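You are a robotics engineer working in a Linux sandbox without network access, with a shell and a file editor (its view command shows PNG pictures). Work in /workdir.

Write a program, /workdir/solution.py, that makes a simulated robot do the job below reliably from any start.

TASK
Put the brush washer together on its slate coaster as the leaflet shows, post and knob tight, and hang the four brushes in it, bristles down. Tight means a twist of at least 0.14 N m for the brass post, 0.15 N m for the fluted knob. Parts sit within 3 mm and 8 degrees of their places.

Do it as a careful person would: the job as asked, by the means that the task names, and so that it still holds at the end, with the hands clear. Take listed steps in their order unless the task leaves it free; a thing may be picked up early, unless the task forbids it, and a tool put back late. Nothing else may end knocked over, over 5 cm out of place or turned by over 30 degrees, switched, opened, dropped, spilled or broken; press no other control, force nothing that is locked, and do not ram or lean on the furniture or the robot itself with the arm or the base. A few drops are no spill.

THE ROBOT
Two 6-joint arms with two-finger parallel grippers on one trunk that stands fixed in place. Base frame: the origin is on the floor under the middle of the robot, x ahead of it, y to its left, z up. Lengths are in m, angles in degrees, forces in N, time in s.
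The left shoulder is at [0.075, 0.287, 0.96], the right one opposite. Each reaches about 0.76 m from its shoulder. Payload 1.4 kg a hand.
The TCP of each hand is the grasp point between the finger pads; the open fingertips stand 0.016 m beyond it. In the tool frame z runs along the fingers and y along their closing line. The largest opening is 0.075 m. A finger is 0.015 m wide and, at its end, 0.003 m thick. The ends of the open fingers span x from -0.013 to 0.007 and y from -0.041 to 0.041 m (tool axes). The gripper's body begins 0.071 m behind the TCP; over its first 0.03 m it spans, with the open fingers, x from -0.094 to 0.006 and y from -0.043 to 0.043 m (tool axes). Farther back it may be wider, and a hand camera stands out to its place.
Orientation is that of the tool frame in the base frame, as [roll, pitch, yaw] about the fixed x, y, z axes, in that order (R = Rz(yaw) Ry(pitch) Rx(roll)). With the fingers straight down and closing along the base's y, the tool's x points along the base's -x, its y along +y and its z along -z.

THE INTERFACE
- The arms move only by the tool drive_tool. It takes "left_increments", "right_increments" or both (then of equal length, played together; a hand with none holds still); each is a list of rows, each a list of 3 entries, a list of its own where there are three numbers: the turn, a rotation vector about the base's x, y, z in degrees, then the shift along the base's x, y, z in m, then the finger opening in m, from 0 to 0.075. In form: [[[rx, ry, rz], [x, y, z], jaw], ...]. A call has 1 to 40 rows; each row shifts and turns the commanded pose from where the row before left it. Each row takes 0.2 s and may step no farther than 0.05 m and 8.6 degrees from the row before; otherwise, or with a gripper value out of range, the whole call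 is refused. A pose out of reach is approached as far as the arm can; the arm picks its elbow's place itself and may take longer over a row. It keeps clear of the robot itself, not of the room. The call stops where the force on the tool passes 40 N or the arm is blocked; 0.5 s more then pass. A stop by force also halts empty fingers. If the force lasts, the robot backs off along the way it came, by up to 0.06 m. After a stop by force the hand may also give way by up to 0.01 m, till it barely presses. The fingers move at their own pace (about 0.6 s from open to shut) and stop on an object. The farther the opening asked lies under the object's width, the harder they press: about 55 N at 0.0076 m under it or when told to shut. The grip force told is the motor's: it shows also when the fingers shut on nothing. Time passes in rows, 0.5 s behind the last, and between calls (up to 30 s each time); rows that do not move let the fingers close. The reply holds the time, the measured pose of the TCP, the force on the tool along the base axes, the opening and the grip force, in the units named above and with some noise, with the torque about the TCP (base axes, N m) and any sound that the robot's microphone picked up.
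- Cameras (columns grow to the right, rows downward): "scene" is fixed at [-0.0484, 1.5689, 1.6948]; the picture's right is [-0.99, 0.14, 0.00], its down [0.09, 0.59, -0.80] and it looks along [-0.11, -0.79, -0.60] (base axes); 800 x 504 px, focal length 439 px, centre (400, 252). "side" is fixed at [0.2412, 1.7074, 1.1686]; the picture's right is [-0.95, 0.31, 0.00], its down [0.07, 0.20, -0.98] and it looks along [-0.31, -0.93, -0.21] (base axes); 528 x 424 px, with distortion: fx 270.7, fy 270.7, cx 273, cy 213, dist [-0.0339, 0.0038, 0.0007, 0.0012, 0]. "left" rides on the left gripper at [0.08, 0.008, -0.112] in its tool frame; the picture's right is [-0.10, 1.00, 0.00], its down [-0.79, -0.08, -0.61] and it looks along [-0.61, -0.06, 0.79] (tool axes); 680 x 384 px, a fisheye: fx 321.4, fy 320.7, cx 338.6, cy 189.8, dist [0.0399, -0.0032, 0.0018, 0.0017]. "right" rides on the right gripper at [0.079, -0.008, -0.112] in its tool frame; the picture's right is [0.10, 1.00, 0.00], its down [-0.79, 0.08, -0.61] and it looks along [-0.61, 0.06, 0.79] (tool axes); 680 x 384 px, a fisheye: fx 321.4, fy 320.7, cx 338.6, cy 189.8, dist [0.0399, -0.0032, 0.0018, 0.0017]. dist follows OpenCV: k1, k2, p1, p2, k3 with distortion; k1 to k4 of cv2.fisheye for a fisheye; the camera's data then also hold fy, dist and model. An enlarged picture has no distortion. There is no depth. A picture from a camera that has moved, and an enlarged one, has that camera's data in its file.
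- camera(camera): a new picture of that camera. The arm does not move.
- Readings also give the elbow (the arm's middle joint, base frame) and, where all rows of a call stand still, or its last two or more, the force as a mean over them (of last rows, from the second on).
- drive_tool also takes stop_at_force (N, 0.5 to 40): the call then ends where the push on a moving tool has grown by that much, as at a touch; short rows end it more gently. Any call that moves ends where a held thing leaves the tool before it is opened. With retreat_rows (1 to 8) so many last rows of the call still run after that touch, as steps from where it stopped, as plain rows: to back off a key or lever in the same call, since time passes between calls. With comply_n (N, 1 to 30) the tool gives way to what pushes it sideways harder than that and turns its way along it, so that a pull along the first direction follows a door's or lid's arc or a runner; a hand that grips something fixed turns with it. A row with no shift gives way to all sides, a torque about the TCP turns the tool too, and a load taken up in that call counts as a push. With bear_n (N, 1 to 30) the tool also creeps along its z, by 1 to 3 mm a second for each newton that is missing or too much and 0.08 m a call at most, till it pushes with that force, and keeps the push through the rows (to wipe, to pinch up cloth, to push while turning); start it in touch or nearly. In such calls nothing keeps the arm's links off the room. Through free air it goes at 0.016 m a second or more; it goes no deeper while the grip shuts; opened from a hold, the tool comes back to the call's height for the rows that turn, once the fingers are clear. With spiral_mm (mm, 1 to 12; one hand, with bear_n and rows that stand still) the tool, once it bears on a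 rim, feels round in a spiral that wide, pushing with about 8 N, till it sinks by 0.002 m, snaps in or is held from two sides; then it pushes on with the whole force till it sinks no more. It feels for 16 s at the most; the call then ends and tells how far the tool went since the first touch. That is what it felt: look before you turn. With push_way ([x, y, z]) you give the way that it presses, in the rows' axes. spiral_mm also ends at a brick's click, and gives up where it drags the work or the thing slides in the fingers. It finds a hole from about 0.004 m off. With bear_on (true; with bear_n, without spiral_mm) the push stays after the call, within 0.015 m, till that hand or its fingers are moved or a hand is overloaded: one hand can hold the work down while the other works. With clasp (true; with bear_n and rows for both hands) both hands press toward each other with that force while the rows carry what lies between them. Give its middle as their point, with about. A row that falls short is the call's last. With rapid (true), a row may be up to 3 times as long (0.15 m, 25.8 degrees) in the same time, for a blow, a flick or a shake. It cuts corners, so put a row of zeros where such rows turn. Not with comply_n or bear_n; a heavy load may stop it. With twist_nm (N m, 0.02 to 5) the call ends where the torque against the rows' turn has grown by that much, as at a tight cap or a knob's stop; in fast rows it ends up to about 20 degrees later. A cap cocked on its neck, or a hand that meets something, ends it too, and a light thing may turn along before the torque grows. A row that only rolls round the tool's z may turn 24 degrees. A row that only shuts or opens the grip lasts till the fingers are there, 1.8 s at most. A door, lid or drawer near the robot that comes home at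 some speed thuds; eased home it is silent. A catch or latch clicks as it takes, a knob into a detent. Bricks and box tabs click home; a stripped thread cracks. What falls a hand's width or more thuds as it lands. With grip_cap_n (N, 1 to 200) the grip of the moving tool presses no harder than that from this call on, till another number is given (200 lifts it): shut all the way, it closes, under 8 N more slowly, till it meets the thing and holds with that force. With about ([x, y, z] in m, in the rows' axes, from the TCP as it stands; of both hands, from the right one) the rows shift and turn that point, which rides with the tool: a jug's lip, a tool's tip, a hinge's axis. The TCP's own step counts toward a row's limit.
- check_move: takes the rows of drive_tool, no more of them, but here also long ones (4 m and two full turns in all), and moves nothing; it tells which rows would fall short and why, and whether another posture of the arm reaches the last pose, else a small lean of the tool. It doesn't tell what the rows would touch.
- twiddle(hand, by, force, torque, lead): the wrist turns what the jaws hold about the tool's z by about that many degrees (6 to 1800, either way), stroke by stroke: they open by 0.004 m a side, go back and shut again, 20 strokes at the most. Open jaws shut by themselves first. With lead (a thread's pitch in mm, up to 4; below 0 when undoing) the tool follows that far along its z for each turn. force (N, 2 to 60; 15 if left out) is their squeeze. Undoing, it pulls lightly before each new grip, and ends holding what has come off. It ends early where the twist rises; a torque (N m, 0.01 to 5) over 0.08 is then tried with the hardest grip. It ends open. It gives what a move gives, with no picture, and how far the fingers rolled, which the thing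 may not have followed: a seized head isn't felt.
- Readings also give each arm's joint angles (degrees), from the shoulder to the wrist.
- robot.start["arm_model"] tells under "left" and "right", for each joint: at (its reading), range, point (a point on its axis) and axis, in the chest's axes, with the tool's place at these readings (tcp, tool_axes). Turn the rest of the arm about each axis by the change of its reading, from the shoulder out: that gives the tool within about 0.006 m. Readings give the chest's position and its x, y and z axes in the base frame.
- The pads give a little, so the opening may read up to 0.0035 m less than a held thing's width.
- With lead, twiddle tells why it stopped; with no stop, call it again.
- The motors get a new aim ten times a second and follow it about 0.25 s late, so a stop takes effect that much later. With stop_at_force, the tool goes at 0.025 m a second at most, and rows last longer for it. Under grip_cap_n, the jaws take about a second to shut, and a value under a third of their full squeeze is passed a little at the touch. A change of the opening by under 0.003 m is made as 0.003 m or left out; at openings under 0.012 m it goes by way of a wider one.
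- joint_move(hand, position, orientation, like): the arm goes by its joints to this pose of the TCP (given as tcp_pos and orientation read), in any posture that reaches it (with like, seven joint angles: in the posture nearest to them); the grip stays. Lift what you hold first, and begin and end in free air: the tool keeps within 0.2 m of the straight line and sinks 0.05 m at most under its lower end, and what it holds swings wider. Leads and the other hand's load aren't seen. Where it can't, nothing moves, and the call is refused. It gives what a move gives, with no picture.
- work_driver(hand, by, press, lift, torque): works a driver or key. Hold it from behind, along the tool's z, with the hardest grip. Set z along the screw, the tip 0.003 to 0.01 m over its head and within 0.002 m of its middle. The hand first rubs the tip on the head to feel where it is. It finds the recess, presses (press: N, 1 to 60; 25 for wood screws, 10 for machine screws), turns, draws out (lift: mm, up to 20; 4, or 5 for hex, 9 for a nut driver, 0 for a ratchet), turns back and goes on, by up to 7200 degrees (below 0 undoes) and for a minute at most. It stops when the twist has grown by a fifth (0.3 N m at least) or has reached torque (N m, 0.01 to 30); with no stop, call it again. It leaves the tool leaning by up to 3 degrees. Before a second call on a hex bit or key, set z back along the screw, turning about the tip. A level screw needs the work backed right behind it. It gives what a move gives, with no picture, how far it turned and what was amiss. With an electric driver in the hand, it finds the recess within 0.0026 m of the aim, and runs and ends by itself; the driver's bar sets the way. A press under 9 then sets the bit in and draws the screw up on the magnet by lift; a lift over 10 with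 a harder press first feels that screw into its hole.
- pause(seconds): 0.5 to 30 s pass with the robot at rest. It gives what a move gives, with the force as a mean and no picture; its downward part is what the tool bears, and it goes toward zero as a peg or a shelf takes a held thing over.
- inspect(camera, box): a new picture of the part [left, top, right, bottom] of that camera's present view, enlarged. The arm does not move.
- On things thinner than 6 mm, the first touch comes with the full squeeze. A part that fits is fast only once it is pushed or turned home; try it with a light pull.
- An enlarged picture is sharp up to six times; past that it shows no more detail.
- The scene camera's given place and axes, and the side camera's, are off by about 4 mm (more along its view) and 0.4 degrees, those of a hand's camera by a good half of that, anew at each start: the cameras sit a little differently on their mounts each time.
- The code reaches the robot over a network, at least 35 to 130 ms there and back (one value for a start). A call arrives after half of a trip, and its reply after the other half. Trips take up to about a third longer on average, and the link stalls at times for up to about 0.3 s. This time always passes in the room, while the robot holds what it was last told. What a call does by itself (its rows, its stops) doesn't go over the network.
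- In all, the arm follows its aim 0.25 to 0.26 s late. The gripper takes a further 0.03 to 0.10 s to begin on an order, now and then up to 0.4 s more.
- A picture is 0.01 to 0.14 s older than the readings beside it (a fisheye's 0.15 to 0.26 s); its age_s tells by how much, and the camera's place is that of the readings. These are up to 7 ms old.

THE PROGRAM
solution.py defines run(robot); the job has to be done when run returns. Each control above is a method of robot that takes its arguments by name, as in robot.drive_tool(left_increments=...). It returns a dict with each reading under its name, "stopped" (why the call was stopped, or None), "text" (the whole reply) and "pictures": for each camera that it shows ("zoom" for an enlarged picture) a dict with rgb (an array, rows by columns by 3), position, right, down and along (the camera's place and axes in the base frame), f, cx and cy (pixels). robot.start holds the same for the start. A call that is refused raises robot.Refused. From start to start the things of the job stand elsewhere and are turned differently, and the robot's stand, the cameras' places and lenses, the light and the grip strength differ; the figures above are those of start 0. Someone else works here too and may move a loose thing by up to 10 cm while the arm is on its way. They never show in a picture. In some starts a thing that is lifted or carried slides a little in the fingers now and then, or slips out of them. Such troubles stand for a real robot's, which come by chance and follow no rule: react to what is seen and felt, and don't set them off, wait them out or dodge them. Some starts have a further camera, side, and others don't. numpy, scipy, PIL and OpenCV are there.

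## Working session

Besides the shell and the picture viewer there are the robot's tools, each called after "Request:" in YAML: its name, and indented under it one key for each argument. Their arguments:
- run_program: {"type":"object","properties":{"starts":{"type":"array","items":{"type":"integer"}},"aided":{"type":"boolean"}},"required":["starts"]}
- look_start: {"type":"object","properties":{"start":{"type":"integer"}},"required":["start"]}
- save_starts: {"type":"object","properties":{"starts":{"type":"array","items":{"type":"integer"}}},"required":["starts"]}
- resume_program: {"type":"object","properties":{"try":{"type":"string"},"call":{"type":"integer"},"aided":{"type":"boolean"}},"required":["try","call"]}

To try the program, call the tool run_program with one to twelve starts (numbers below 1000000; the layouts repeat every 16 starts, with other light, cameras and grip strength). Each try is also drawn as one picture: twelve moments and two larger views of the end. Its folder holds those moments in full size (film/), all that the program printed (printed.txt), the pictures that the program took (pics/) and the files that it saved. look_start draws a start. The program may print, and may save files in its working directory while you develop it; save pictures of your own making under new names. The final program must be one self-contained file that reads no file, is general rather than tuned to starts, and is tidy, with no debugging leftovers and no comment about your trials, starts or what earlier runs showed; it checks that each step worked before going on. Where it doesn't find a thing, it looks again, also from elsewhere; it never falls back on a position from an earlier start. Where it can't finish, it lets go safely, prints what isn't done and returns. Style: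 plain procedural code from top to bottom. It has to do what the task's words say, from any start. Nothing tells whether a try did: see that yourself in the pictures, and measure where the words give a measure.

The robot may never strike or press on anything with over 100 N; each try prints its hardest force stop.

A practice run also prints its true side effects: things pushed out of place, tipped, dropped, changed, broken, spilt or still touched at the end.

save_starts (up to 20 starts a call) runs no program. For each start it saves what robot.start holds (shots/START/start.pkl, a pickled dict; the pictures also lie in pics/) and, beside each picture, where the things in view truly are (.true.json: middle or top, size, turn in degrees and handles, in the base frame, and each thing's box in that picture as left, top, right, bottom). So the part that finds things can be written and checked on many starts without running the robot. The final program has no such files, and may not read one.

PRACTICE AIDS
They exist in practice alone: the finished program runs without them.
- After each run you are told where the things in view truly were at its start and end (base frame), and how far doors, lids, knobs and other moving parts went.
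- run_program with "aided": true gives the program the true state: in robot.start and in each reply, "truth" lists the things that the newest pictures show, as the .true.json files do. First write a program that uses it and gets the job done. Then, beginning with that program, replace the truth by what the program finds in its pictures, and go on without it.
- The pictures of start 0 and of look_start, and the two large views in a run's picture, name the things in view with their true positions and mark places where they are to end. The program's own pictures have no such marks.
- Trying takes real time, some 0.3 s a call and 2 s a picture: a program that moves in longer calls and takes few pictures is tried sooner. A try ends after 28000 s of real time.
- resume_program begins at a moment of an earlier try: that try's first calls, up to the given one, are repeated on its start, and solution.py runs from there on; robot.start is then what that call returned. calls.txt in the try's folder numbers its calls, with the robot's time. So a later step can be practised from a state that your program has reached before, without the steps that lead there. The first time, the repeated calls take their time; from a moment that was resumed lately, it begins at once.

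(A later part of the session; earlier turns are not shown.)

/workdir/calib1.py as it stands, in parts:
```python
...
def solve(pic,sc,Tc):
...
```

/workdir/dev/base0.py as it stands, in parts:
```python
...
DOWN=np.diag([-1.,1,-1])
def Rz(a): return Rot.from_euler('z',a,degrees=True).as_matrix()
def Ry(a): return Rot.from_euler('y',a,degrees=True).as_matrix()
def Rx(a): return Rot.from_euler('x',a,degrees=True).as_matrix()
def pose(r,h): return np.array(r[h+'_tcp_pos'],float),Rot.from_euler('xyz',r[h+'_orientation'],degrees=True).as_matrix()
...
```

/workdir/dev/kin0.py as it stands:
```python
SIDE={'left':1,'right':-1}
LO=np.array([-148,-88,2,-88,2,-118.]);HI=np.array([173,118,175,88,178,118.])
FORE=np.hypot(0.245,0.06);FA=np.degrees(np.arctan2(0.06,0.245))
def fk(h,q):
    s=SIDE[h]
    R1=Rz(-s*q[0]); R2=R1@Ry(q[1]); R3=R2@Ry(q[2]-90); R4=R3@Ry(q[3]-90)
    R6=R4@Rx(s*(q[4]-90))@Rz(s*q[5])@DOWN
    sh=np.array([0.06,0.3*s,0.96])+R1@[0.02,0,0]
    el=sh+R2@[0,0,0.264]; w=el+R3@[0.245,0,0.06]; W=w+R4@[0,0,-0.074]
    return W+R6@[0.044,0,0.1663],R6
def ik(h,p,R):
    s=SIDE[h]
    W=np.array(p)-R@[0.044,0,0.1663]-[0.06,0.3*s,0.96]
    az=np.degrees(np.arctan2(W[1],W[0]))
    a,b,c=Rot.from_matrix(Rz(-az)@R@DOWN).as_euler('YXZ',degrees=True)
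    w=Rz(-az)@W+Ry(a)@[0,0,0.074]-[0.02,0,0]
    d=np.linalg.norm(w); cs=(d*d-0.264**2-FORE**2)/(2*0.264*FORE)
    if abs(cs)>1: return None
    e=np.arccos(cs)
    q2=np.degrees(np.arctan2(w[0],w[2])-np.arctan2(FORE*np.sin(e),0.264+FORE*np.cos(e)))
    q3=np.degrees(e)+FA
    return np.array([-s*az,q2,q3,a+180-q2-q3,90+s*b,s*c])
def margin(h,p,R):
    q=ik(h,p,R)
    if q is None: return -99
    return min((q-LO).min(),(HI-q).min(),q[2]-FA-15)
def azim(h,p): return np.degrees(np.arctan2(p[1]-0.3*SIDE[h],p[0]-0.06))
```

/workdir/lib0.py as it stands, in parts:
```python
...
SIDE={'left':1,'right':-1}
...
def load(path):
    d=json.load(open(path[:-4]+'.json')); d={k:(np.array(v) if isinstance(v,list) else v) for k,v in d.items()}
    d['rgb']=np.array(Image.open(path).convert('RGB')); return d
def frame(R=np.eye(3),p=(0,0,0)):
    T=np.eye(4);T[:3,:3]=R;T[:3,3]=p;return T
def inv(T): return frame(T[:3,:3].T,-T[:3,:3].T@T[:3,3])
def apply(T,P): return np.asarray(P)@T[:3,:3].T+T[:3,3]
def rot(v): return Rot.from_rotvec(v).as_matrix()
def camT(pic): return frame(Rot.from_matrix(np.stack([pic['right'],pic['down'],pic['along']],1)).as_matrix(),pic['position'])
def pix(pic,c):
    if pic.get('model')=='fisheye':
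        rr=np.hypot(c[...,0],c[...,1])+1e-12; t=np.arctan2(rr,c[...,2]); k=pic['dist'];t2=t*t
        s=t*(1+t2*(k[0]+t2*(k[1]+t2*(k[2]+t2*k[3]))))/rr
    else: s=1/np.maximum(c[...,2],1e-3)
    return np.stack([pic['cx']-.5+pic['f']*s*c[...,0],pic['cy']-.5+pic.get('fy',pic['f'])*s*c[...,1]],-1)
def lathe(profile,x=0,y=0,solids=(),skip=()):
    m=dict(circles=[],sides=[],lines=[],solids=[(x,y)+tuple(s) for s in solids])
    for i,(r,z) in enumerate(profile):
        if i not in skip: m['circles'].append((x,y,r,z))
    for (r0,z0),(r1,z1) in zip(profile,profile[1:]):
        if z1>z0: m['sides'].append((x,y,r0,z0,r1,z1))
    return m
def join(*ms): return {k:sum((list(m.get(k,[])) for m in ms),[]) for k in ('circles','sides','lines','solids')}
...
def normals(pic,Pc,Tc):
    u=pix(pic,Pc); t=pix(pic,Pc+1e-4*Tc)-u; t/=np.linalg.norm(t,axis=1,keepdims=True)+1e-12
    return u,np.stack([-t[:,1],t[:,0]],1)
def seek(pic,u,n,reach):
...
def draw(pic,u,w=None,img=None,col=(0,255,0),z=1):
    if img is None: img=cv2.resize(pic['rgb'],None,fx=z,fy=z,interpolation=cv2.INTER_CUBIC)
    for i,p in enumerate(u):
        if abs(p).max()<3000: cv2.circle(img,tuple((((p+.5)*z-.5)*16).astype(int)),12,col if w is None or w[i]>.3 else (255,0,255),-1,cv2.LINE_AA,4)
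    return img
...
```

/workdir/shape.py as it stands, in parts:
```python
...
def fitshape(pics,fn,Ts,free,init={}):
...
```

View /workdir/m.png

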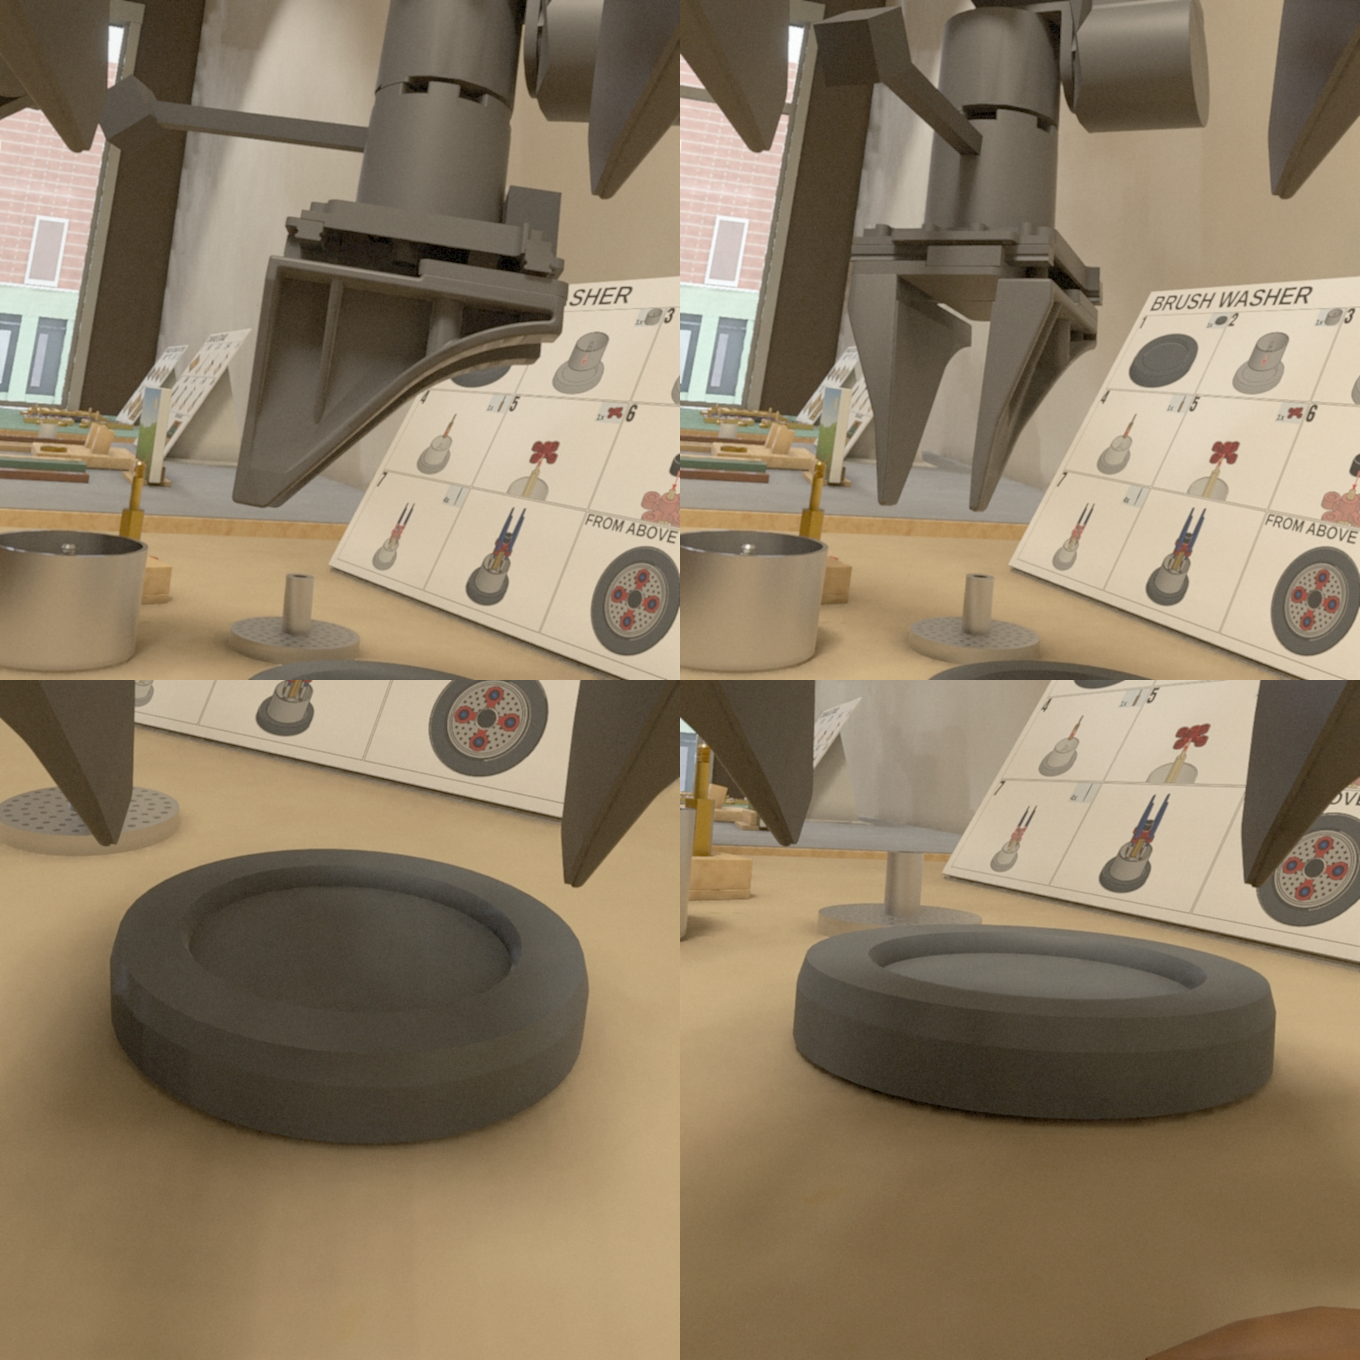

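```bash
cd /workdir; cat > shape2.py <<'E'
from shape import *
D=pickle.load(open('runs/006_start10/log.pkl','rb'));L=D['log'];tr=D['start']['truth']
def pics(tag): return [dict(e['pic']) for e in L if e['tag']==tag]
def W(nm,k=0,dy=0):
    t=[t for t in tr if nm in t['name']][k];c=t['centre'];return frame(Rz(t['yaw']+dy),[c[0],c[1],t['foot_top_z'][0]])
ims=[]
def do(fn,tag,T,free,init={},pick=0):
    ps=pics(tag);ims.append(fitshape(ps,fn,[inv(camT(p))@T for p in ps],free.split(),init)[pick])
do(coaster,'coaster',W('coaster'),'h rt ri zf H rf',dict(R=68,h=16,rt=66,ri=50,rf=47,zf=16))
do(pot,'pot',W('pot'),'R ri zs zt rt rs zb ch',dict(zs=55),1)
do(sieve,'plate',W('plate'),'R h rh rb',{},1)
do(knob,'knob',W('knob'),'h rt H',{},1)
do(post,'brass',W('brass',0,30),'R h rp zt rt',{},1)
T=W('wash',1);t=[t for t in tr if 'wash' in t['name']][1];R=Rz(t['yaw']+90)@Ry(90);T=frame(R,np.array(t['centre'])-R[:,2]*0.085)
do(brush,'wash brush',T,'z1 rf z2 rs z3 R z4 re zb rb',{},1)
Image.fromarray(np.vstack([np.hstack(ims[:3]),np.hstack(ims[3:6])])[::-1,::-1]).resize((1800,1200),Image.LANCZOS).save('m.png')
E
time python3 shape2.py
```

```text
coaster {'R': 68.0, 'h': 15.12, 'rt': 66.04, 'ri': 48.97, 'zf': 15.29, 'H': 22.17, 'rf': 46.9}
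   [0.4882 0.0934 0.7515] [-0.0286 -0.0004  0.9996]
   [0.4881 0.0902 0.7517] [-0.0255 -0.0029  0.9997]
   [0.4884 0.088  0.7484] [-0.0235  0.0002  0.9997]
pot {'R': 47.63, 'ri': 44.44, 'zs': 55.0, 'zt': 44.16, 'rt': 3.12, 'ch': 1.7, 'rs': 4.13, 'H': 56.0, 'zb': 2.19}
   [0.3555 0.268  0.7327] [-0.0226 -0.0152  0.9996]
   [0.3616 0.2656 0.7366] [-0.0307 -0.0174  0.9994]
   [0.3615 0.267  0.7397] [-0.0306 -0.0269  0.9992]
   [0.362  0.2679 0.7461] [-0.0335 -0.0317  0.9989]
sieve {'R': 40.43, 'h': 9.01, 'rh': 8.99, 'rb': 4.48, 'H': 40.0}
   [0.4999 0.2761 0.7418] [-0.0269 -0.0197  0.9994]
   [0.5032 0.2777 0.7438] [-0.0355 -0.0211  0.9991]
   [0.5002 0.2764 0.7467] [-0.0323 -0.0288  0.9991]
knob {'R': 13.3, 'h': 13.25, 'rt': 12.25, 'H': 17.39}
   [0.3197 0.0548 0.7379] [-0.0418  0.0012  0.9991]
   [0.3212 0.0526 0.741 ] [-0.0384  0.0088  0.9992]
   [0.3196 0.0547 0.7452] [-0.0426  0.0006  0.9991]
post {'R': 9.36, 'h': 52.88, 'rp': 4.09, 'zt': 75.26, 'ch': 1.5, 'rt': 4.02, 'H': 85.0, 'z0': 19.0}
   [0.4109 0.4204 0.7417] [ 0.0093 -0.0281  0.9996]
   [0.414  0.4191 0.7444] [-0.0052 -0.043   0.9991]
   [0.4164 0.4224 0.7498] [-0.0313 -0.0403  0.9987]
brush {'z1': 22.81, 'rf': 3.85, 'z2': 53.59, 'rs': 4.62, 'z3': 76.7, 'R': 6.46, 'z4': 116.3, 're': 4.04, 'z5': 168.0, 'zb': 11.97, 'rb': 3.68}
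   [ 0.4135 -0.1195  0.7587] [ 0.9708 -0.2375  0.0339]
   [ 0.4121 -0.1192  0.7601] [ 0.9656 -0.2566  0.0427]
   [ 0.4137 -0.118   0.7638] [ 0.9728 -0.2294  0.0334]
real	0m31.518s
user	0m58.165s
sys	0m0.387s
```

View /workdir/m.png

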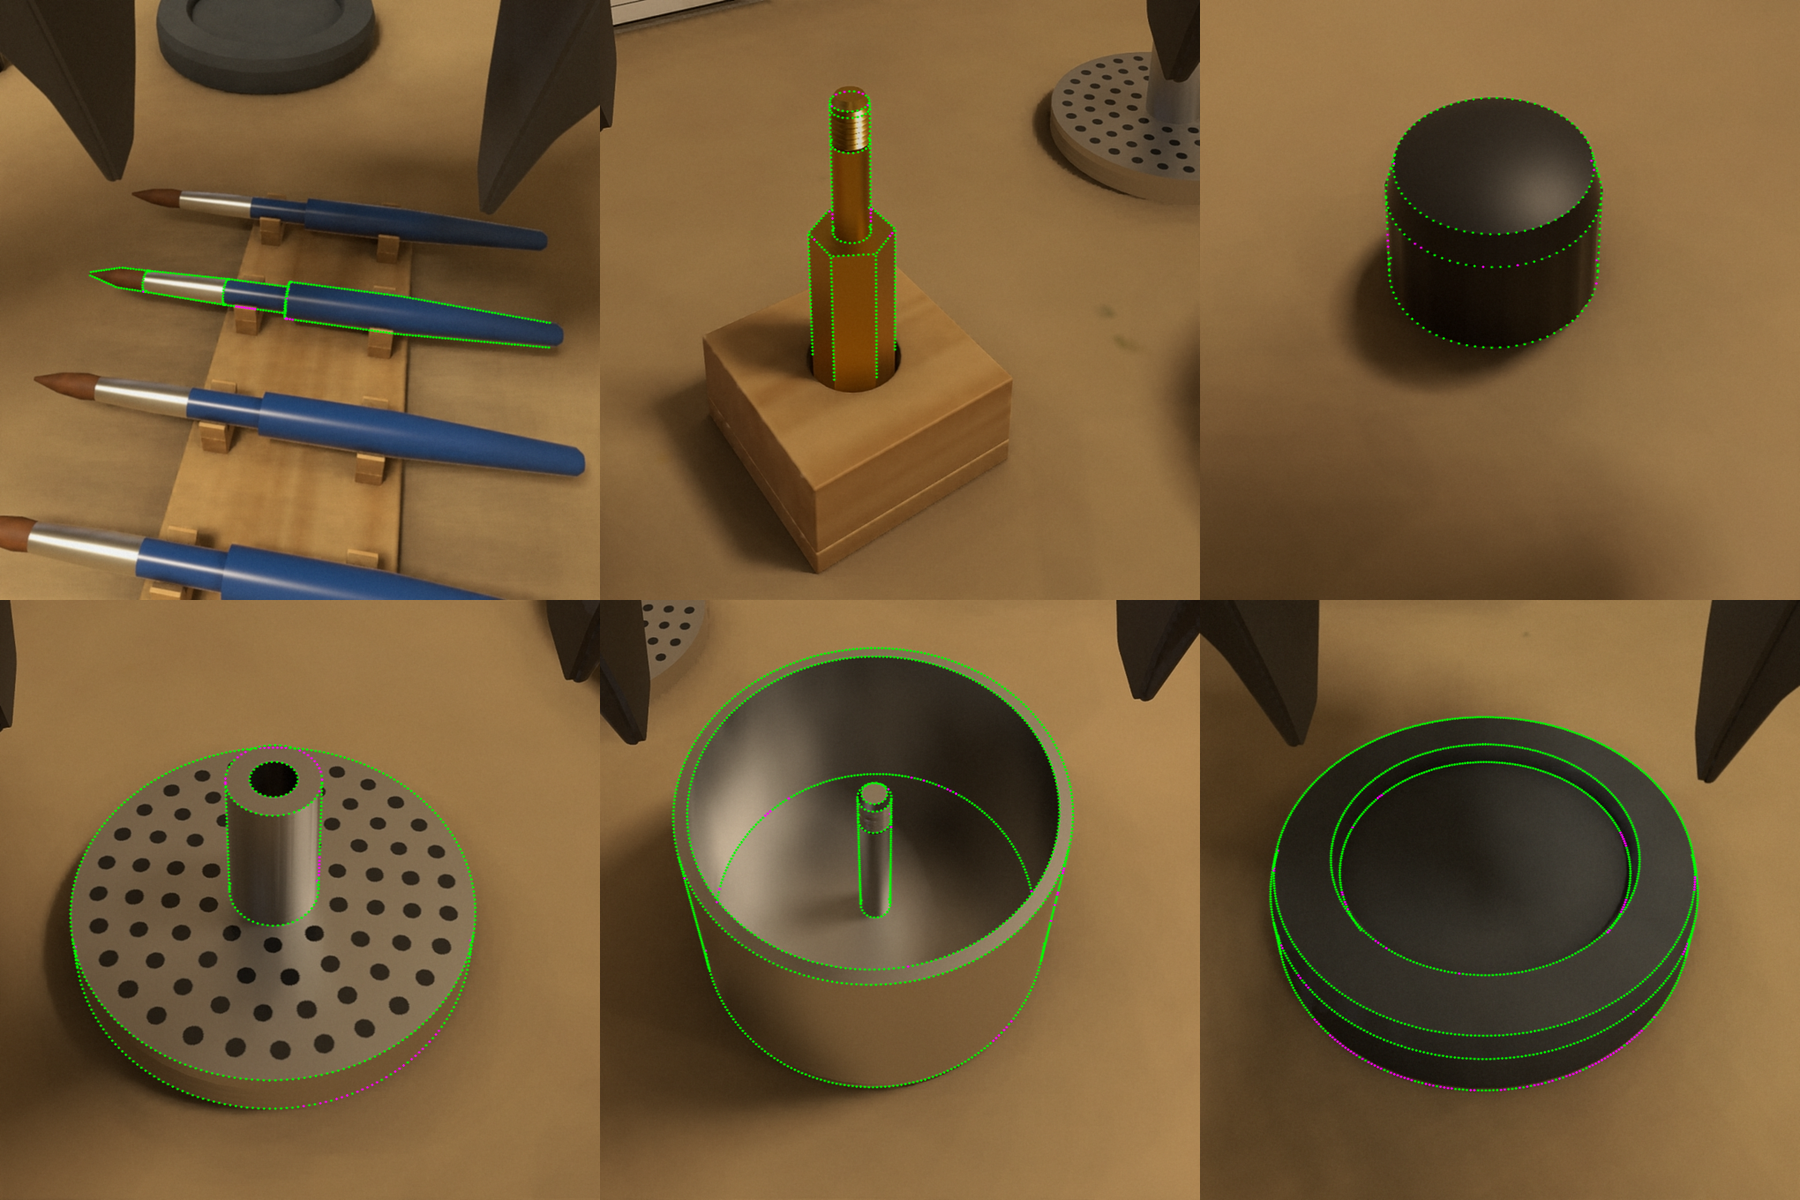

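```bash
cd /workdir; cat > dev/models0.py <<'E'
def pot(R=46,ri=43,zs=55,zt=44.4,rt=3,ch=1.6,rs=4,H=56,zb=4,z0=1.8):
    return join(lathe([(R,z0),(R,H),(ri,H),(ri,zb)],solids=[(ri,R,0,H),(0,R,0,zb)]),lathe([(rs,zb),(rs,zt),(rs,zs-ch),(rt,zs)],solids=[(0,rs,0,zs-ch),(0,rt,0,zs)]))
def sieve(R=40.5,h=9,rh=9,rb=4.5,H=40):
    return lathe([(R,0),(R,h),(rh,h),(rh,H),(rb,H)],solids=[(0,R,0,h),(rb,rh,0,H)])
def coaster(R=68,h=16,rt=66,ri=49,zf=16,H=23,rf=47):
    return lathe([(R,1),(R,h),(rt,H),(ri,H),(rf,zf)],solids=[(0,R,0,zf),(ri,R,0,h),(ri,rt,0,H)])
def knob(R=13.03,h=13,rt=12,H=17):
    return lathe([(R,0),(R,h),(rt,H)],solids=[(0,R,0,h),(0,rt,0,H)])
def holder(a=28,ro=10.5,ri=6,h=10,rh=11,rb=4.5,H=22):
    ms=[lathe([(rh,0),(rh,H),(rb,H)],solids=[(rb,rh,0,H)],skip=[0])]
    for x,y in[(a,0),(0,a),(-a,0),(0,-a)]:
        ms.append(lathe([(ro,0),(ro,h),(ri,h)],x,y,solids=[(ri,ro,0,h)]));ms.append(dict(solids=[(x*.52,y*.52,0,5,0,9)]))
    return join(*ms)
def post(R=9.24,h=52,rp=4,zt=74.2,ch=1.6,rt=3,H=85,z0=19):
    m=lathe([(rp,h),(rp,zt),(rp,H-ch),(rt,H)],solids=[(0,R*.96,0,h),(0,rp,0,H-ch),(0,rt,0,H)])
    c=[(R*np.cos(a),R*np.sin(a)) for a in np.radians(np.arange(7)*60)]
    m['lines']=[(c[i]+(h,),c[i+1]+(h,)) for i in range(6)]+[(c[i]+(z0,),c[i]+(h,)) for i in range(6)]
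    return m
def brush(z1=22.5,rf=3.8,z2=53,rs=4.55,z3=76,R=6.4,z4=115,re=4,z5=166,zb=12,rb=3.65):
    return lathe([(0.5,0),(rb,zb),(rf,z1),(rs,z2),(rs,z3),(R,z3),(R,z4),(re,z5)],solids=[(0,rf,zb,z2),(0,rs,z2,z3),(0,R,z3,z4),(0,re,z4,z5)],skip=[0,1,6,7])
E
cat dev/base0.py dev/kin0.py dev/vis0.py dev/models0.py > lib0.py; export OMP_NUM_THREADS=1; (python3 calib1.py runs/005_start0 >/dev/null & python3 calib1.py runs/005_start9 > /dev/null; wait)
cat > calib2.py <<'E'
from lib0 import *
from scipy.optimize import least_squares
def chain(h,q):
    s=SIDE[h]
    R1=Rz(-s*q[0]); R2=R1@Ry(q[1]); R3=R2@Ry(q[2]-90); R4=R3@Ry(q[3]-90);R5=R4@Rx(s*(q[4]-90))
    R6=R5@Rz(s*q[5])@DOWN
    b=np.array([0.06,0.3*s,0.96]);sh=b+R1@[0.02,0,0]
    el=sh+R2@[0,0,0.264]; w=el+R3@[0.245,0,0.06]; W=w+R4@[0,0,-0.074]
    P=[b,sh,el,w,W,W];A=[np.array([0,0,-s]),R1[:,1],R1[:,1],R1[:,1],R4[:,0]*s,R5[:,2]*s]
    com=[(sh+el)/2,(el+w)/2,w+R4@[0.03,0,-0.05],W,W+R6@[0.005,0,0.08]];ms=[1.47,0.98,0.46,0.35,0.7]
    tau=[0]+[sum(m*np.cross(c-P[i],[0,0,-9.81])@A[i] for c,m in list(zip(com,ms))[i-1:]) for i in range(1,6)]
    return np.array(P),np.array(A),np.array(tau),frame(R6,W+R6@[0.044,0,0.1663])
for run in ['runs/005_start0','runs/005_start9']:
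  out,sc=pickle.load(open(run+'/cal.pkl','rb'))
  for h in ['left','right']:
    es=[e for e in out if e['h']==h]
    Y=[];B=[];Wt=[]
    for e in es:
        p,R=pose(e['r'],h);q=np.array(e['r'][h+'_joint angles'])[[0,1,3,4,5,6]];P,A,tau,T=chain(h,q)
        T0=e['T0'];D=inv(T0)@e['T'];y=np.append(Rot.from_matrix(D[:3,:3]).as_rotvec(),D[:3,3]);Ri=T0[:3,:3].T
        J=np.stack([np.append(Ri@a,Ri@np.cross(a,T0[:3,3]-pp)) for a,pp in zip(A,P)],1)
        e.update(y=y,J=J,tau=tau,q=q,L=np.linalg.cholesky(np.linalg.inv(np.linalg.inv(e['H']+np.eye(6))*4+np.diag([.001**2]*3+[.0004**2]*3))).T)
        e['G']=np.stack([np.append(Ri@a,Ri@np.cross(a,T0[:3,3]-P[0])) for a in np.eye(3)]+[np.append(np.zeros(3),Ri@a) for a in np.eye(3)],1)
        e['dq']=np.linalg.solve(J,y)
    def fit(name,cols,pr):
        A=np.vstack([e['L']@cols(e) for e in es]);b=np.concatenate([e['L']@e['y'] for e in es]);w=np.ones(len(b))
        for _ in range(10):
            x=np.linalg.solve(A.T@(A*w[:,None])+np.diag(1/np.array(pr)**2),A.T@(w*b));w=1/(1+((b-A@x)/4)**2)
        r=np.array([e['y']-cols(e)@x for e in es]);print(run[-2:],h,name,'rot %.2f pos %.2f'%(np.degrees(np.median(np.linalg.norm(r[:,:3],axis=1))),1000*np.median(np.linalg.norm(r[:,3:],axis=1))),np.round(np.degrees(x),2));return r
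    fit('off',lambda e:e['J'],[.05]*6)
    fit('off+sag',lambda e:np.hstack([e['J'],(e['J']*e['tau'])[:,1:]]),[.05]*11)
    fit('off+gain',lambda e:np.hstack([e['J'],(e['J']*np.radians(e['q']-[0,30,90,50,90,0]))]),[.05]*12)
    fit('off+mount',lambda e:np.hstack([e['J'],np.eye(6)]),[.05]*6+[.05]*6)
    fit('off+sag+mount',lambda e:np.hstack([e['J'],(e['J']*e['tau'])[:,1:],np.eye(6)]),[.05]*11+[.05]*6)
    fit('off+sag+mount+base',lambda e:np.hstack([e['J'],(e['J']*e['tau'])[:,1:],np.eye(6),e['G']]),[.05]*11+[.05]*12)
    fit('off+sag+gain+mount',lambda e:np.hstack([e['J'],(e['J']*e['tau'])[:,1:],(e['J']*np.radians(e['q']-[0,30,90,50,90,0])),np.eye(6)]),[.05]*17+[.05]*6)
    if run[-1]=='9' and h=='right':
      for e in es: print(e['tag'],e['q'],np.round(np.degrees(e['dq']),1),np.round(e['tau'],1))
E
python3 calib2.py
```

```text
t0 left off rot 0.38 pos 2.62 [-1.19  0.3   0.54  0.29 -2.63  0.06]
t0 left off+sag rot 0.31 pos 2.59 [-1.12  0.34 -0.99  0.17 -2.56  0.15  0.01  0.26  0.51 -0.95 -1.13]
t0 left off+gain rot 0.32 pos 2.61 [-1.4   0.55  0.27  0.49 -2.59  0.08  0.44  0.45  0.65  0.22  0.7   0.18]
t0 left off+mount rot 0.37 pos 2.30 [-1.42  0.09  0.97  0.06 -2.72 -1.74  0.01  1.11 -1.15 -0.37  0.07  0.03]
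t0 left off+sag+mount rot 0.31 pos 1.87 [-1.34  0.28 -2.02  0.13 -2.55 -1.38  0.01  0.51  0.13 -1.22 -1.07 -0.01  0.81 -1.04 -0.31  0.05 -0.01]
t0 left off+sag+mount+base rot 0.16 pos 0.91 [-0.41  0.71  0.3   0.42 -3.29  0.02  0.06  0.07  0.56  1.09 -2.31 -0.02  0.35 -0.52 -0.22 -0.    0.05  0.09 -1.77  0.41  0.23  0.21 -0.12]
t0 left off+sag+gain+mount rot 0.26 pos 2.05 [-1.5  -4.43 -1.34  0.74 -2.57 -1.09  0.52  0.29 -0.04 -2.31 -0.54  0.29 -2.82  0.75  0.3  -0.53  0.08 -0.    0.66 -0.78 -0.27 -0.06  0.07]
t0 right off rot 0.41 pos 2.16 [-0.16 -0.43 -0.12  0.85  0.45  0.09]
t0 right off+sag rot 0.37 pos 2.06 [-0.14 -0.78  1.76  0.52  0.48  0.1   0.05 -0.39  1.18 -0.76 -3.1 ]
t0 right off+gain rot 0.30 pos 1.95 [-0.36 -0.21 -0.37  1.13  0.51  0.1   0.5   0.8   0.43 -0.33  0.7   0.06]
t0 right off+mount rot 0.26 pos 1.79 [-0.24  0.19  0.05  0.36  0.36  0.04 -0.32 -0.17 -0.19  0.11  0.16 -0.2 ]
t0 right off+sag+mount rot 0.27 pos 1.64 [-0.22 -0.02 -0.15  0.34  0.43 -0.15  0.02 -0.    0.64 -0.56 -2.56 -0.33 -0.25  0.    0.13  0.12 -0.17]
t0 right off+sag+mount+base rot 0.22 pos 1.25 [-0.02 -0.04  1.07 -0.04  0.06  0.25  0.05 -0.04  0.42  0.69 -0.79 -0.28 -0.19 -0.09  0.11  0.11 -0.18 -0.   -0.89 -0.02  0.21 -0.03  0.05]
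t0 right off+sag+gain+mount rot 0.27 pos 1.49 [-0.18  0.31 -1.21  0.7   0.36 -0.12  0.    0.16  0.08  2.31 -1.45 -0.11  0.38  0.27 -0.09  1.34  0.05 -0.29 -0.28 -0.08  0.12  0.11 -0.18]
t9 left off rot 0.38 pos 1.99 [-0.37  0.44 -0.7   0.76 -0.61 -1.44]
t9 left off+sag rot 0.26 pos 1.83 [-0.32  0.01 -0.84  0.56 -0.52 -1.38  0.05  0.04  0.38 -1.36 -1.29]
t9 left off+gain rot 0.29 pos 1.69 [-0.42  0.49 -0.69  0.79 -0.52 -1.4   0.25  0.5   0.22 -0.08  0.76  0.06]
t9 left off+mount rot 0.23 pos 1.40 [-0.44  0.5  -0.67  0.8  -0.73 -0.49 -0.26 -0.36  0.97  0.04 -0.02  0.  ]
t9 left off+sag+mount rot 0.19 pos 1.41 [-0.38  0.27 -1.22  0.66 -0.64 -0.85  0.03  0.09  0.36 -0.64 -0.71 -0.21 -0.16  0.61  0.   -0.02 -0.01]
t9 left off+sag+mount+base rot 0.16 pos 0.96 [-0.13 -0.32 -0.05  0.8  -0.87 -0.36  0.08  0.    0.41  0.22 -0.16 -0.16 -0.4   0.79  0.05  0.05 -0.09  0.04 -0.82  0.13  0.24 -0.02 -0.26]
t9 left off+sag+gain+mount rot 0.19 pos 1.28 [-0.31  0.91 -2.54  0.88 -0.66 -0.72 -0.03  0.32 -0.    1.85 -1.11 -0.21  0.68  0.25  0.01  1.15 -0.05 -0.16 -0.23  0.73  0.01 -0.05 -0.02]
t9 right off rot 0.94 pos 10.20 [ 0.7  -3.4   4.78 -5.26  1.02  3.08]
t9 right off+sag rot 1.06 pos 9.47 [ 0.6  -5.25  2.34 -5.46  0.87  3.    0.19  0.54 -0.3   0.79 -0.18]
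t9 right off+gain rot 0.80 pos 5.37 [-0.05 -3.83  5.67 -5.9   1.62  3.86  2.57  0.25 -1.37 -0.93  0.86  0.64]
t9 right off+mount rot 0.39 pos 4.99 [ 0.81 -1.95  2.66 -4.4   0.69  0.49 -0.02 -2.67  1.47  0.86 -0.16 -0.3 ]
t9 right off+sag+mount rot 0.41 pos 3.07 [ 0.83 -3.28 -1.36 -4.29  0.75  0.64  0.1   0.9  -0.97  1.05  1.3  -0.16 -2.51  1.44  0.81 -0.08 -0.26]
t9 right off+sag+mount+base rot 0.15 pos 1.06 [ 0.16  0.75 -0.71 -4.06  0.49  1.95  0.03  0.1   0.17  0.76 -0.89 -0.08 -1.05  0.94  0.29  0.01 -0.02 -0.33 -1.3   0.16 -1.06 -0.18 -0.07]
t9 right off+sag+gain+mount rot 0.39 pos 2.38 [  0.62 -11.63   6.    -4.27   1.     0.77   0.94  -0.41  -0.82   0.72   2.94   0.92  -7.12  -1.37  -1.36  -0.29   0.44  -0.52  -2.56   1.65   0.71  -0.12  -0.16]
rand [ 44.   17.7 114.9  13.1 110.7  21.6] [ 0.7 -3.2  5.  -6.7 -0.2  0.8] [ 0.   7.8  5.3  0.9 -0.2  0. ]
rand [ 25.9  53.3  38.9  82.5  78.1 -43.6] [  1.5 -10.8  17.2 -13.9   1.6   4.4] [ 0.  11.8  5.1  0.3  0.1 -0. ]
rand [40.2 30.5 74.  54.6 99.2 20.3] [ 2.3 -3.5  5.7 -5.8  2.4  4.8] [ 0.   9.8  5.6  0.6 -0.1  0. ]
rand [32.1 22.9 93.5 43.9 84.2 -9.2] [ 2.2 -4.   5.7 -6.1  2.4  4.8] [ 0.   8.7  5.4  0.6  0.  -0. ]
rand [ 16.9  45.7  64.7  50.4  57.2 -50.8] [ 0.9 -6.1 10.7 -9.3  1.6  3.8] [ 0.  11.5  5.5  0.6  0.3 -0. ]
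back [ 16.6  46.9  64.6  50.4  57.  -51.1] [ 0.7 -6.  10.6 -9.2  1.6  3.8] [ 0.  11.6  5.5  0.6  0.3 -0. ]
back [ 17.1  45.9  64.4  50.4  57.  -50.7] [ 0.9 -6.1 10.7 -9.3  1.5  3.7] [ 0.  11.5  5.5  0.6  0.3 -0. ]
back [ 17.   47.1  63.9  50.4  57.2 -50.7] [ 0.9 -6.2 11.  -9.5  1.5  3.9] [ 0.  11.6  5.5  0.6  0.3 -0. ]
back [ 16.8  46.   64.6  50.6  56.8 -51. ] [ 0.7 -6.1 10.7 -9.3  1.5  3.8] [ 0.  11.5  5.5  0.6  0.3 -0. ]
rand [ 20.9  24.9  74.6  68.1  79.7 -34. ] [ 1.2 -5.2  7.3 -6.7  1.6  4.1] [ 0.   8.9  5.4  0.4  0.1 -0. ]
rand [32.8 17.1 91.7 50.8 84.5 -8.9] [ 2.1 -4.1  5.5 -5.8  2.2  4.8] [ 0.   8.   5.6  0.6  0.  -0. ]
rand [ 58.8  31.5  68.   73.  115.7  87.9] [ 3.  -1.6  3.5 -4.   2.2  6.2] [ 0.   9.6  5.3  0.3 -0.2 -0. ]
rand [36.7 31.5 78.5 53.  97.  -8.4] [ 1.4 -4.1  6.8 -7.2  0.8  2.1] [ 0.   9.8  5.5  0.5 -0.1  0. ]
rand [ 22.3  41.7  53.1  79.7  74.9 -87.7] [  1.2  -7.6  12.8 -10.    1.5   4.1] [ 0.  10.7  5.2  0.3  0.1  0. ]
rand [ 45.1  11.6 108.9  33.9 102.6  28.9] [ 2.8 -2.7  3.4 -4.2  2.9  5.3] [ 0.   7.2  5.5  0.8 -0.1 -0. ]
rand [  4.7  -0.1 126.9  29.8  56.5 -61. ] [ 0.  -4.8  4.3 -3.9  0.9  2.8] [0.  5.2 5.2 0.7 0.3 0. ]
rand [ 10.7  58.8  43.5  72.9  54.8 -69.6] [  0.4  -9.7  14.6 -13.4   1.3   4.1] [ 0.  12.3  5.2  0.2  0.3 -0. ]
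rand [ -0.1  45.5  60.6  71.6  51.6 -99.5] [ 0.  -6.7 11.6 -9.4  0.9  3.2] [ 0.  11.1  5.1  0.2  0.3  0. ]
rand [  2.4  19.6 105.2  46.8  47.3 -72.6] [-0.1 -4.6  5.8 -5.8  1.1  3.2] [ 0.   7.8  4.9  0.3  0.3 -0. ]
back [  2.4  19.9 105.1  47.   47.3 -72.5] [-0.1 -4.6  5.8 -5.8  1.1  3.1] [ 0.   7.8  4.9  0.3  0.3 -0. ]
back [  2.4  19.  105.8  46.6  47.3 -72.4] [-0.  -4.7  6.  -6.   1.   3.2] [ 0.   7.7  5.   0.3  0.3 -0. ]
back [  2.5  18.9 105.8  46.8  47.3 -72.3] [ 0.1 -4.7  5.8 -5.8  1.1  3.2] [ 0.   7.7  5.   0.3  0.3 -0. ]
back [  2.3  19.6 105.1  47.4  47.  -72.8] [-0.1 -4.7  5.8 -5.7  1.1  3. ] [ 0.   7.7  4.9  0.3  0.3 -0. ]
rand [37.2 30.3 68.9 73.  95.   0.7] [ 2.3 -4.3  6.8 -6.4  2.   5.3] [ 0.   9.5  5.2  0.3 -0.   0. ]
rand [49.3 34.4 54.9 80.6 99.5 52. ] [ 2.8 -3.3  5.8 -5.7  2.   5.3] [ 0.   9.9  5.2  0.4 -0.1 -0. ]
rand [ 28.    3.9 129.3   9.5  79.4 -22.7] [ 2.1 -4.1  4.4 -4.8  2.5  4.2] [0.  5.9 5.3 1.  0.1 0. ]
rand [ 44.1  41.7  69.3  50.1 102.7  31.6] [ 2.  -3.3  6.  -6.1  2.3  4.7] [ 0.  11.1  5.5  0.6 -0.1  0. ]
rand [38.7 38.3 62.4 65.6 96.1 69.6] [ 2.2 -4.   6.9 -6.5  2.2  4.5] [ 0.  10.6  5.4  0.5 -0.  -0. ]
rand [ 40.9  22.9 105.3  22.2  96.7  -0.4] [ 2.2 -3.   4.7 -5.5  2.7  4.5] [ 0.   8.6  5.4  0.8 -0.1  0. ]
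rand [ 32.7  37.5  50.5  82.1  94.8 -14. ] [ 2.3 -6.4 10.6 -8.4  2.   5.1] [ 0.  10.2  5.1  0.4 -0.1  0. ]
```

```bash
cd /workdir; cat > t.py <<'E'
from lib0 import *
L=pickle.load(open('runs/006_start10/log.pkl','rb'))['log']
es=[e for e in L if e['tag']=='jaw']
print([e['r'][e['h']+'_gripper_width'] for e in es],es[0]['pic']['rgb'].shape)
ims=[((e['pic']['rgb']/255.)**.6*255).astype(np.uint8) for e in es]
a=np.vstack([np.hstack([ims[i],ims[i+4]]) for i in (0,2)])
rows=[]
for h,c in(('left',(262,160)),('left',(430,148)),('right',(255,140)),('right',(420,155))):
    rows.append(np.hstack([cv2.resize(pickle.load(open(f'shots/{s}/start.pkl','rb'))['pictures'][h]['rgb'][c[1]-15:c[1]+19,c[0]-17:c[0]+17],(85,85),interpolation=cv2.INTER_CUBIC) for s in range(16)]))
Image.fromarray(np.vstack([a]+rows)).save('m.png')
E
python3 t.py
```

```text
[0.0751, 0.04, 0.016, 0.0, 0.0751, 0.04, 0.016, 0.0] (680, 680, 3)
```

View /workdir/m.png

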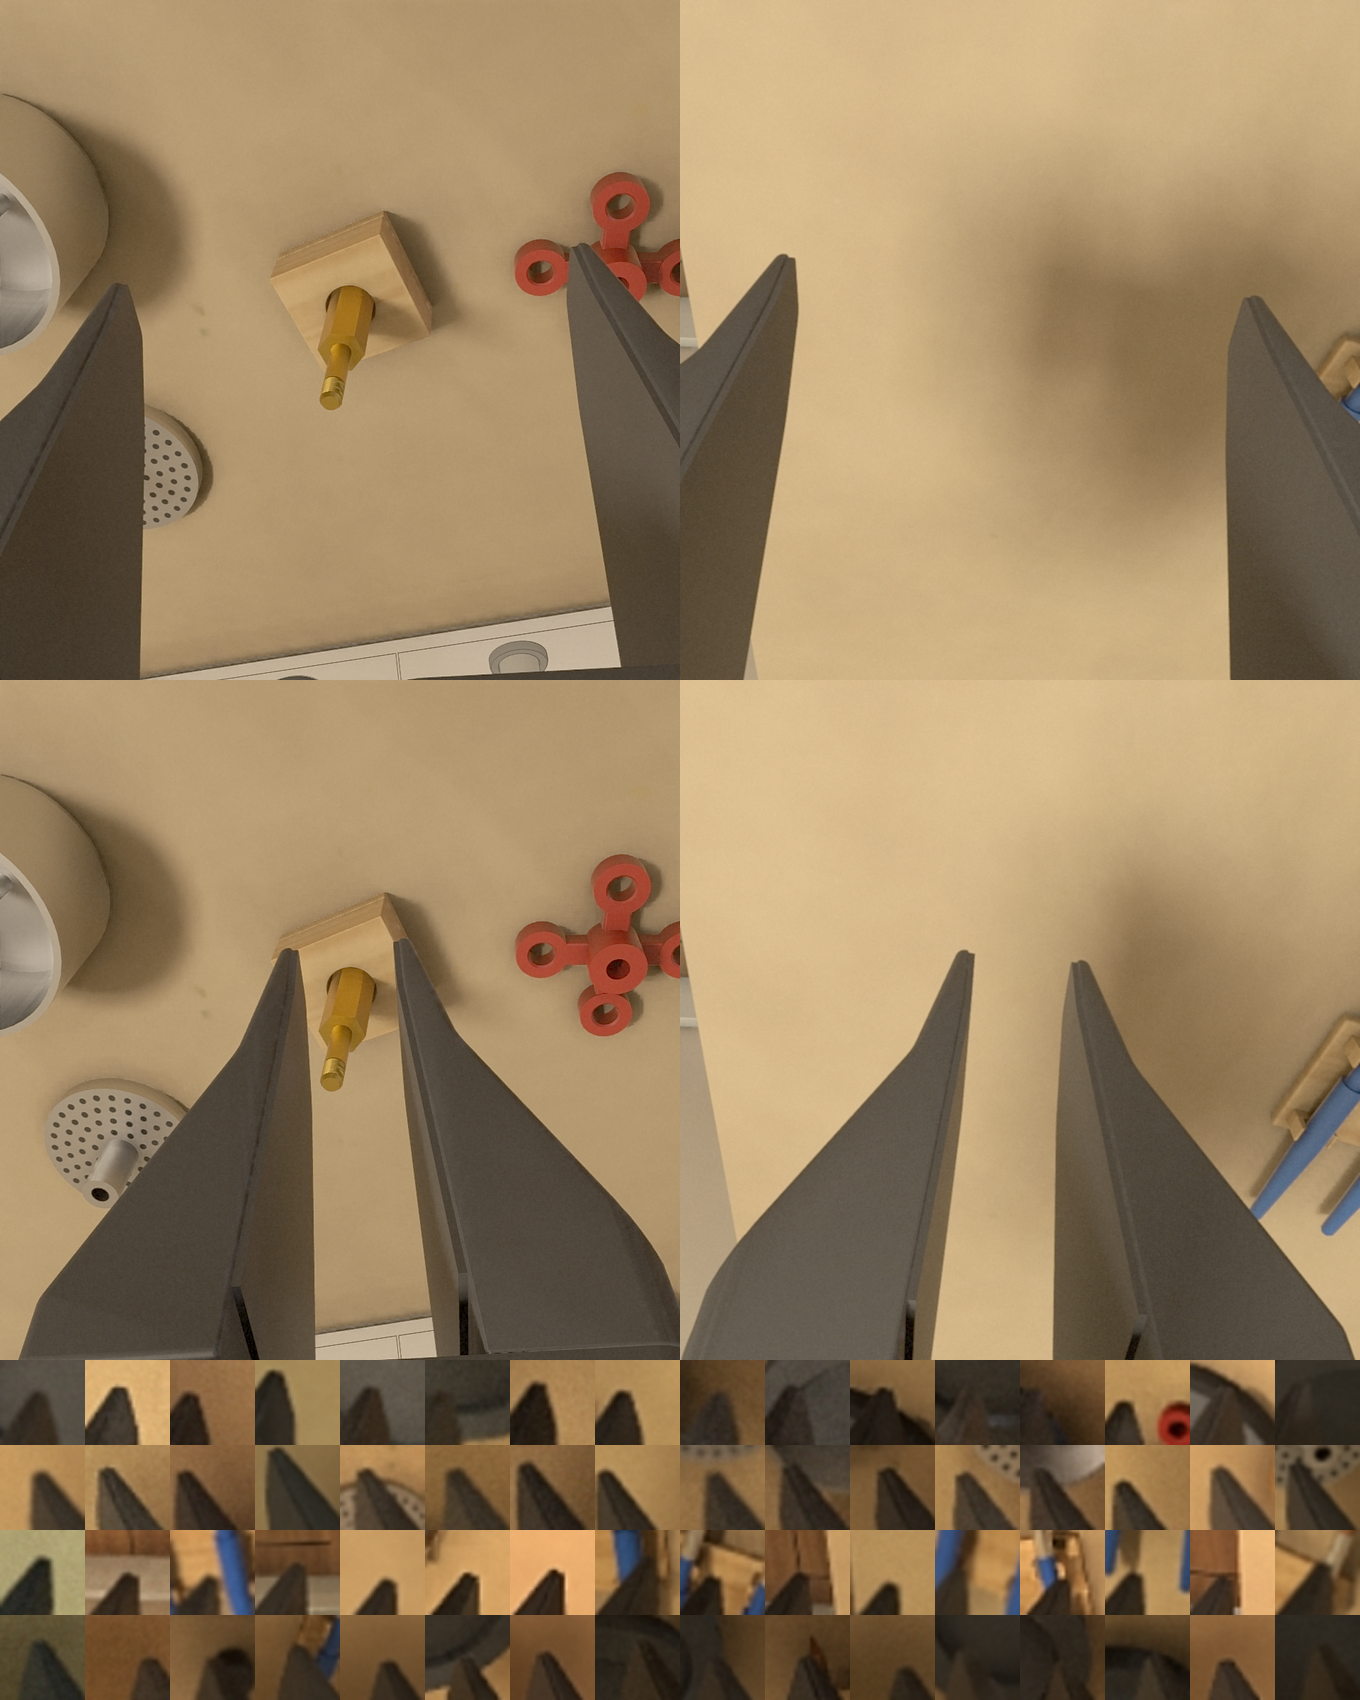

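```bash
cd /workdir; cat > finger.py <<'E'
from lib0 import *
from scipy.optimize import least_squares
def mount(h):
    s=SIDE[h];al=np.array([-0.609,-0.0597*s,0.791]);r=np.array([-0.0975*s,0.9952,0]);al/=np.linalg.norm(al);r-=al*(r@al);r/=np.linalg.norm(r)
    return frame(np.stack([r,np.cross(al,r),al],1),[0.0795,0.0077*s,-0.1121])
L=pickle.load(open('runs/006_start10/log.pkl','rb'))['log']
data=[(e['h']+'10',e['h'],dict(e['pic']),e['r'][e['h']+'_gripper_width']) for e in L if e['tag'] in('jaw','jawfull')]
for s in range(16):
    st=pickle.load(open(f'shots/{s}/start.pkl','rb'))
    for h in SIDE: data.append((h+str(s),h,dict(st['pictures'][h]),0.075))
keys=sorted({d[0] for d in data})
V0=np.array([[7,2.5,16],[7,5.5,-2],[7,22,-42],[7,0,16],[-8,0,16],[-35,0,-18],[-55,0,-38.]])
SEG=[(0,1),(1,2),(3,4),(4,5),(5,6),(0,3)];N=[12,20,8,16,10,3]
def pts(V,w):
    P=[];T=[];K=[]
    for sg in(1,-1):
        for k,((a,b),n) in enumerate(zip(SEG,N)):
            p=V[a]+np.outer((np.arange(n)+.5)/n*.9+.05,V[b]-V[a]);p=(p+[0,w*500,0])*[1,sg,1];t=(V[b]-V[a])*[1,sg,1]
            P.append(p/1000);T.append(np.tile(t/np.linalg.norm(t),(n,1)));K+=[(sg,k)]*n
    return np.concatenate(P),np.concatenate(T),np.array(K)
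M={k:np.zeros(6) for k in keys};V=V0.copy()
def TT(h,x): return inv(mount(h)@frame(rot(np.radians(x[:3]*.25)),x[3:]*0.0018))
for it,reach in enumerate([4,3,3,2,2,1.5,1.2,1,1]):
    obs=[]
    for k,h,p,w in data:
        P,T,K=pts(V,w);Ti=TT(h,M[k]);u,n=normals(p,apply(Ti,P),T@Ti[:3,:3].T);z=p['f']/321.4
        d,ww=seek(p,u,n,reach*z*(2 if it<3 else 1))
        ww=ww*~(np.isin(K[:,1],[2,3,4])&((w*500<K[:,0]*SIDE[h]*7.7+3)|(w<0.005)))
        obs.append((u+d[:,None]*n,n,ww/z**.5))
    def res(x):
        Vv=V0+x[:21].reshape(7,3)*[[2,3,.3],[2,5,8],[2,8,1],[1,.3,.3],[3,.3,.5],[10,.3,1],[10,1,1]];r=[x]
        for (k,h,p,w),(e,n,ww) in zip(data,obs):
            i=21+6*keys.index(k);r.append(((pix(p,apply(TT(h,x[i:i+6]),pts(Vv,w)[0]))-e)*n).sum(1)*ww*W[id(p)])
        res.V=Vv;return np.concatenate(r)
    x=np.zeros(21+6*len(keys)) if it==0 else x;W={id(d[2]):np.ones(len(o[2])) for d,o in zip(data,obs)}
    for _ in range(2):
        for d in data: W[id(d[2])][:]=1
        r=res(x);J=np.stack([(res(x+e*1e-3)-r)/1e-3 for e in np.eye(len(x))],1);w=1/(1+(r/(reach/2.5))**2)*4;w[:len(x)]=1
        x=x-np.linalg.solve(J.T@(J*w[:,None]),J.T@(w*r))
    res(x);V=res.V
    for i,k in enumerate(keys): M[k]=x[21+6*i:27+6*i]
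print(np.round(V,1));A=np.array(list(M.values()));print(A.mean(0),A.std(0));print(M['left10'],M['right10'])
ims=[]
for (k,h,p,w) in data[:16:2]:
    P,T,K=pts(V,w);ims.append(cv2.resize(draw(p,pix(p,apply(TT(h,M[k]),P))),(450,450),interpolation=cv2.INTER_AREA))
Image.fromarray(np.vstack([np.hstack(ims[:3]),np.hstack(ims[4:7])])).save('m.png')
E
time python3 finger.py
```

```text
[[  5.6   2.7  15.9]
 [  5.6   7.6 -11.4]
 [  5.4  20.5 -41.8]
 [  4.8   0.2  16.2]
 [ -7.5   0.1  15. ]
 [-31.1   0.8 -14.5]
 [-55.1   3.1 -37.7]]
[ 0.0202 -0.0178 -0.0759  0.0136 -0.1383 -0.107 ] [0.9552 1.1312 0.6501 0.7019 0.8885 1.682 ]
[ 4.4983 -5.7684 -1.0412  0.9468  1.3109  0.6846] [-0.341   0.7186 -0.5282 -0.6755 -1.7683  2.2352]
real	0m59.176s
user	1m0.969s
sys	0m0.286s
```

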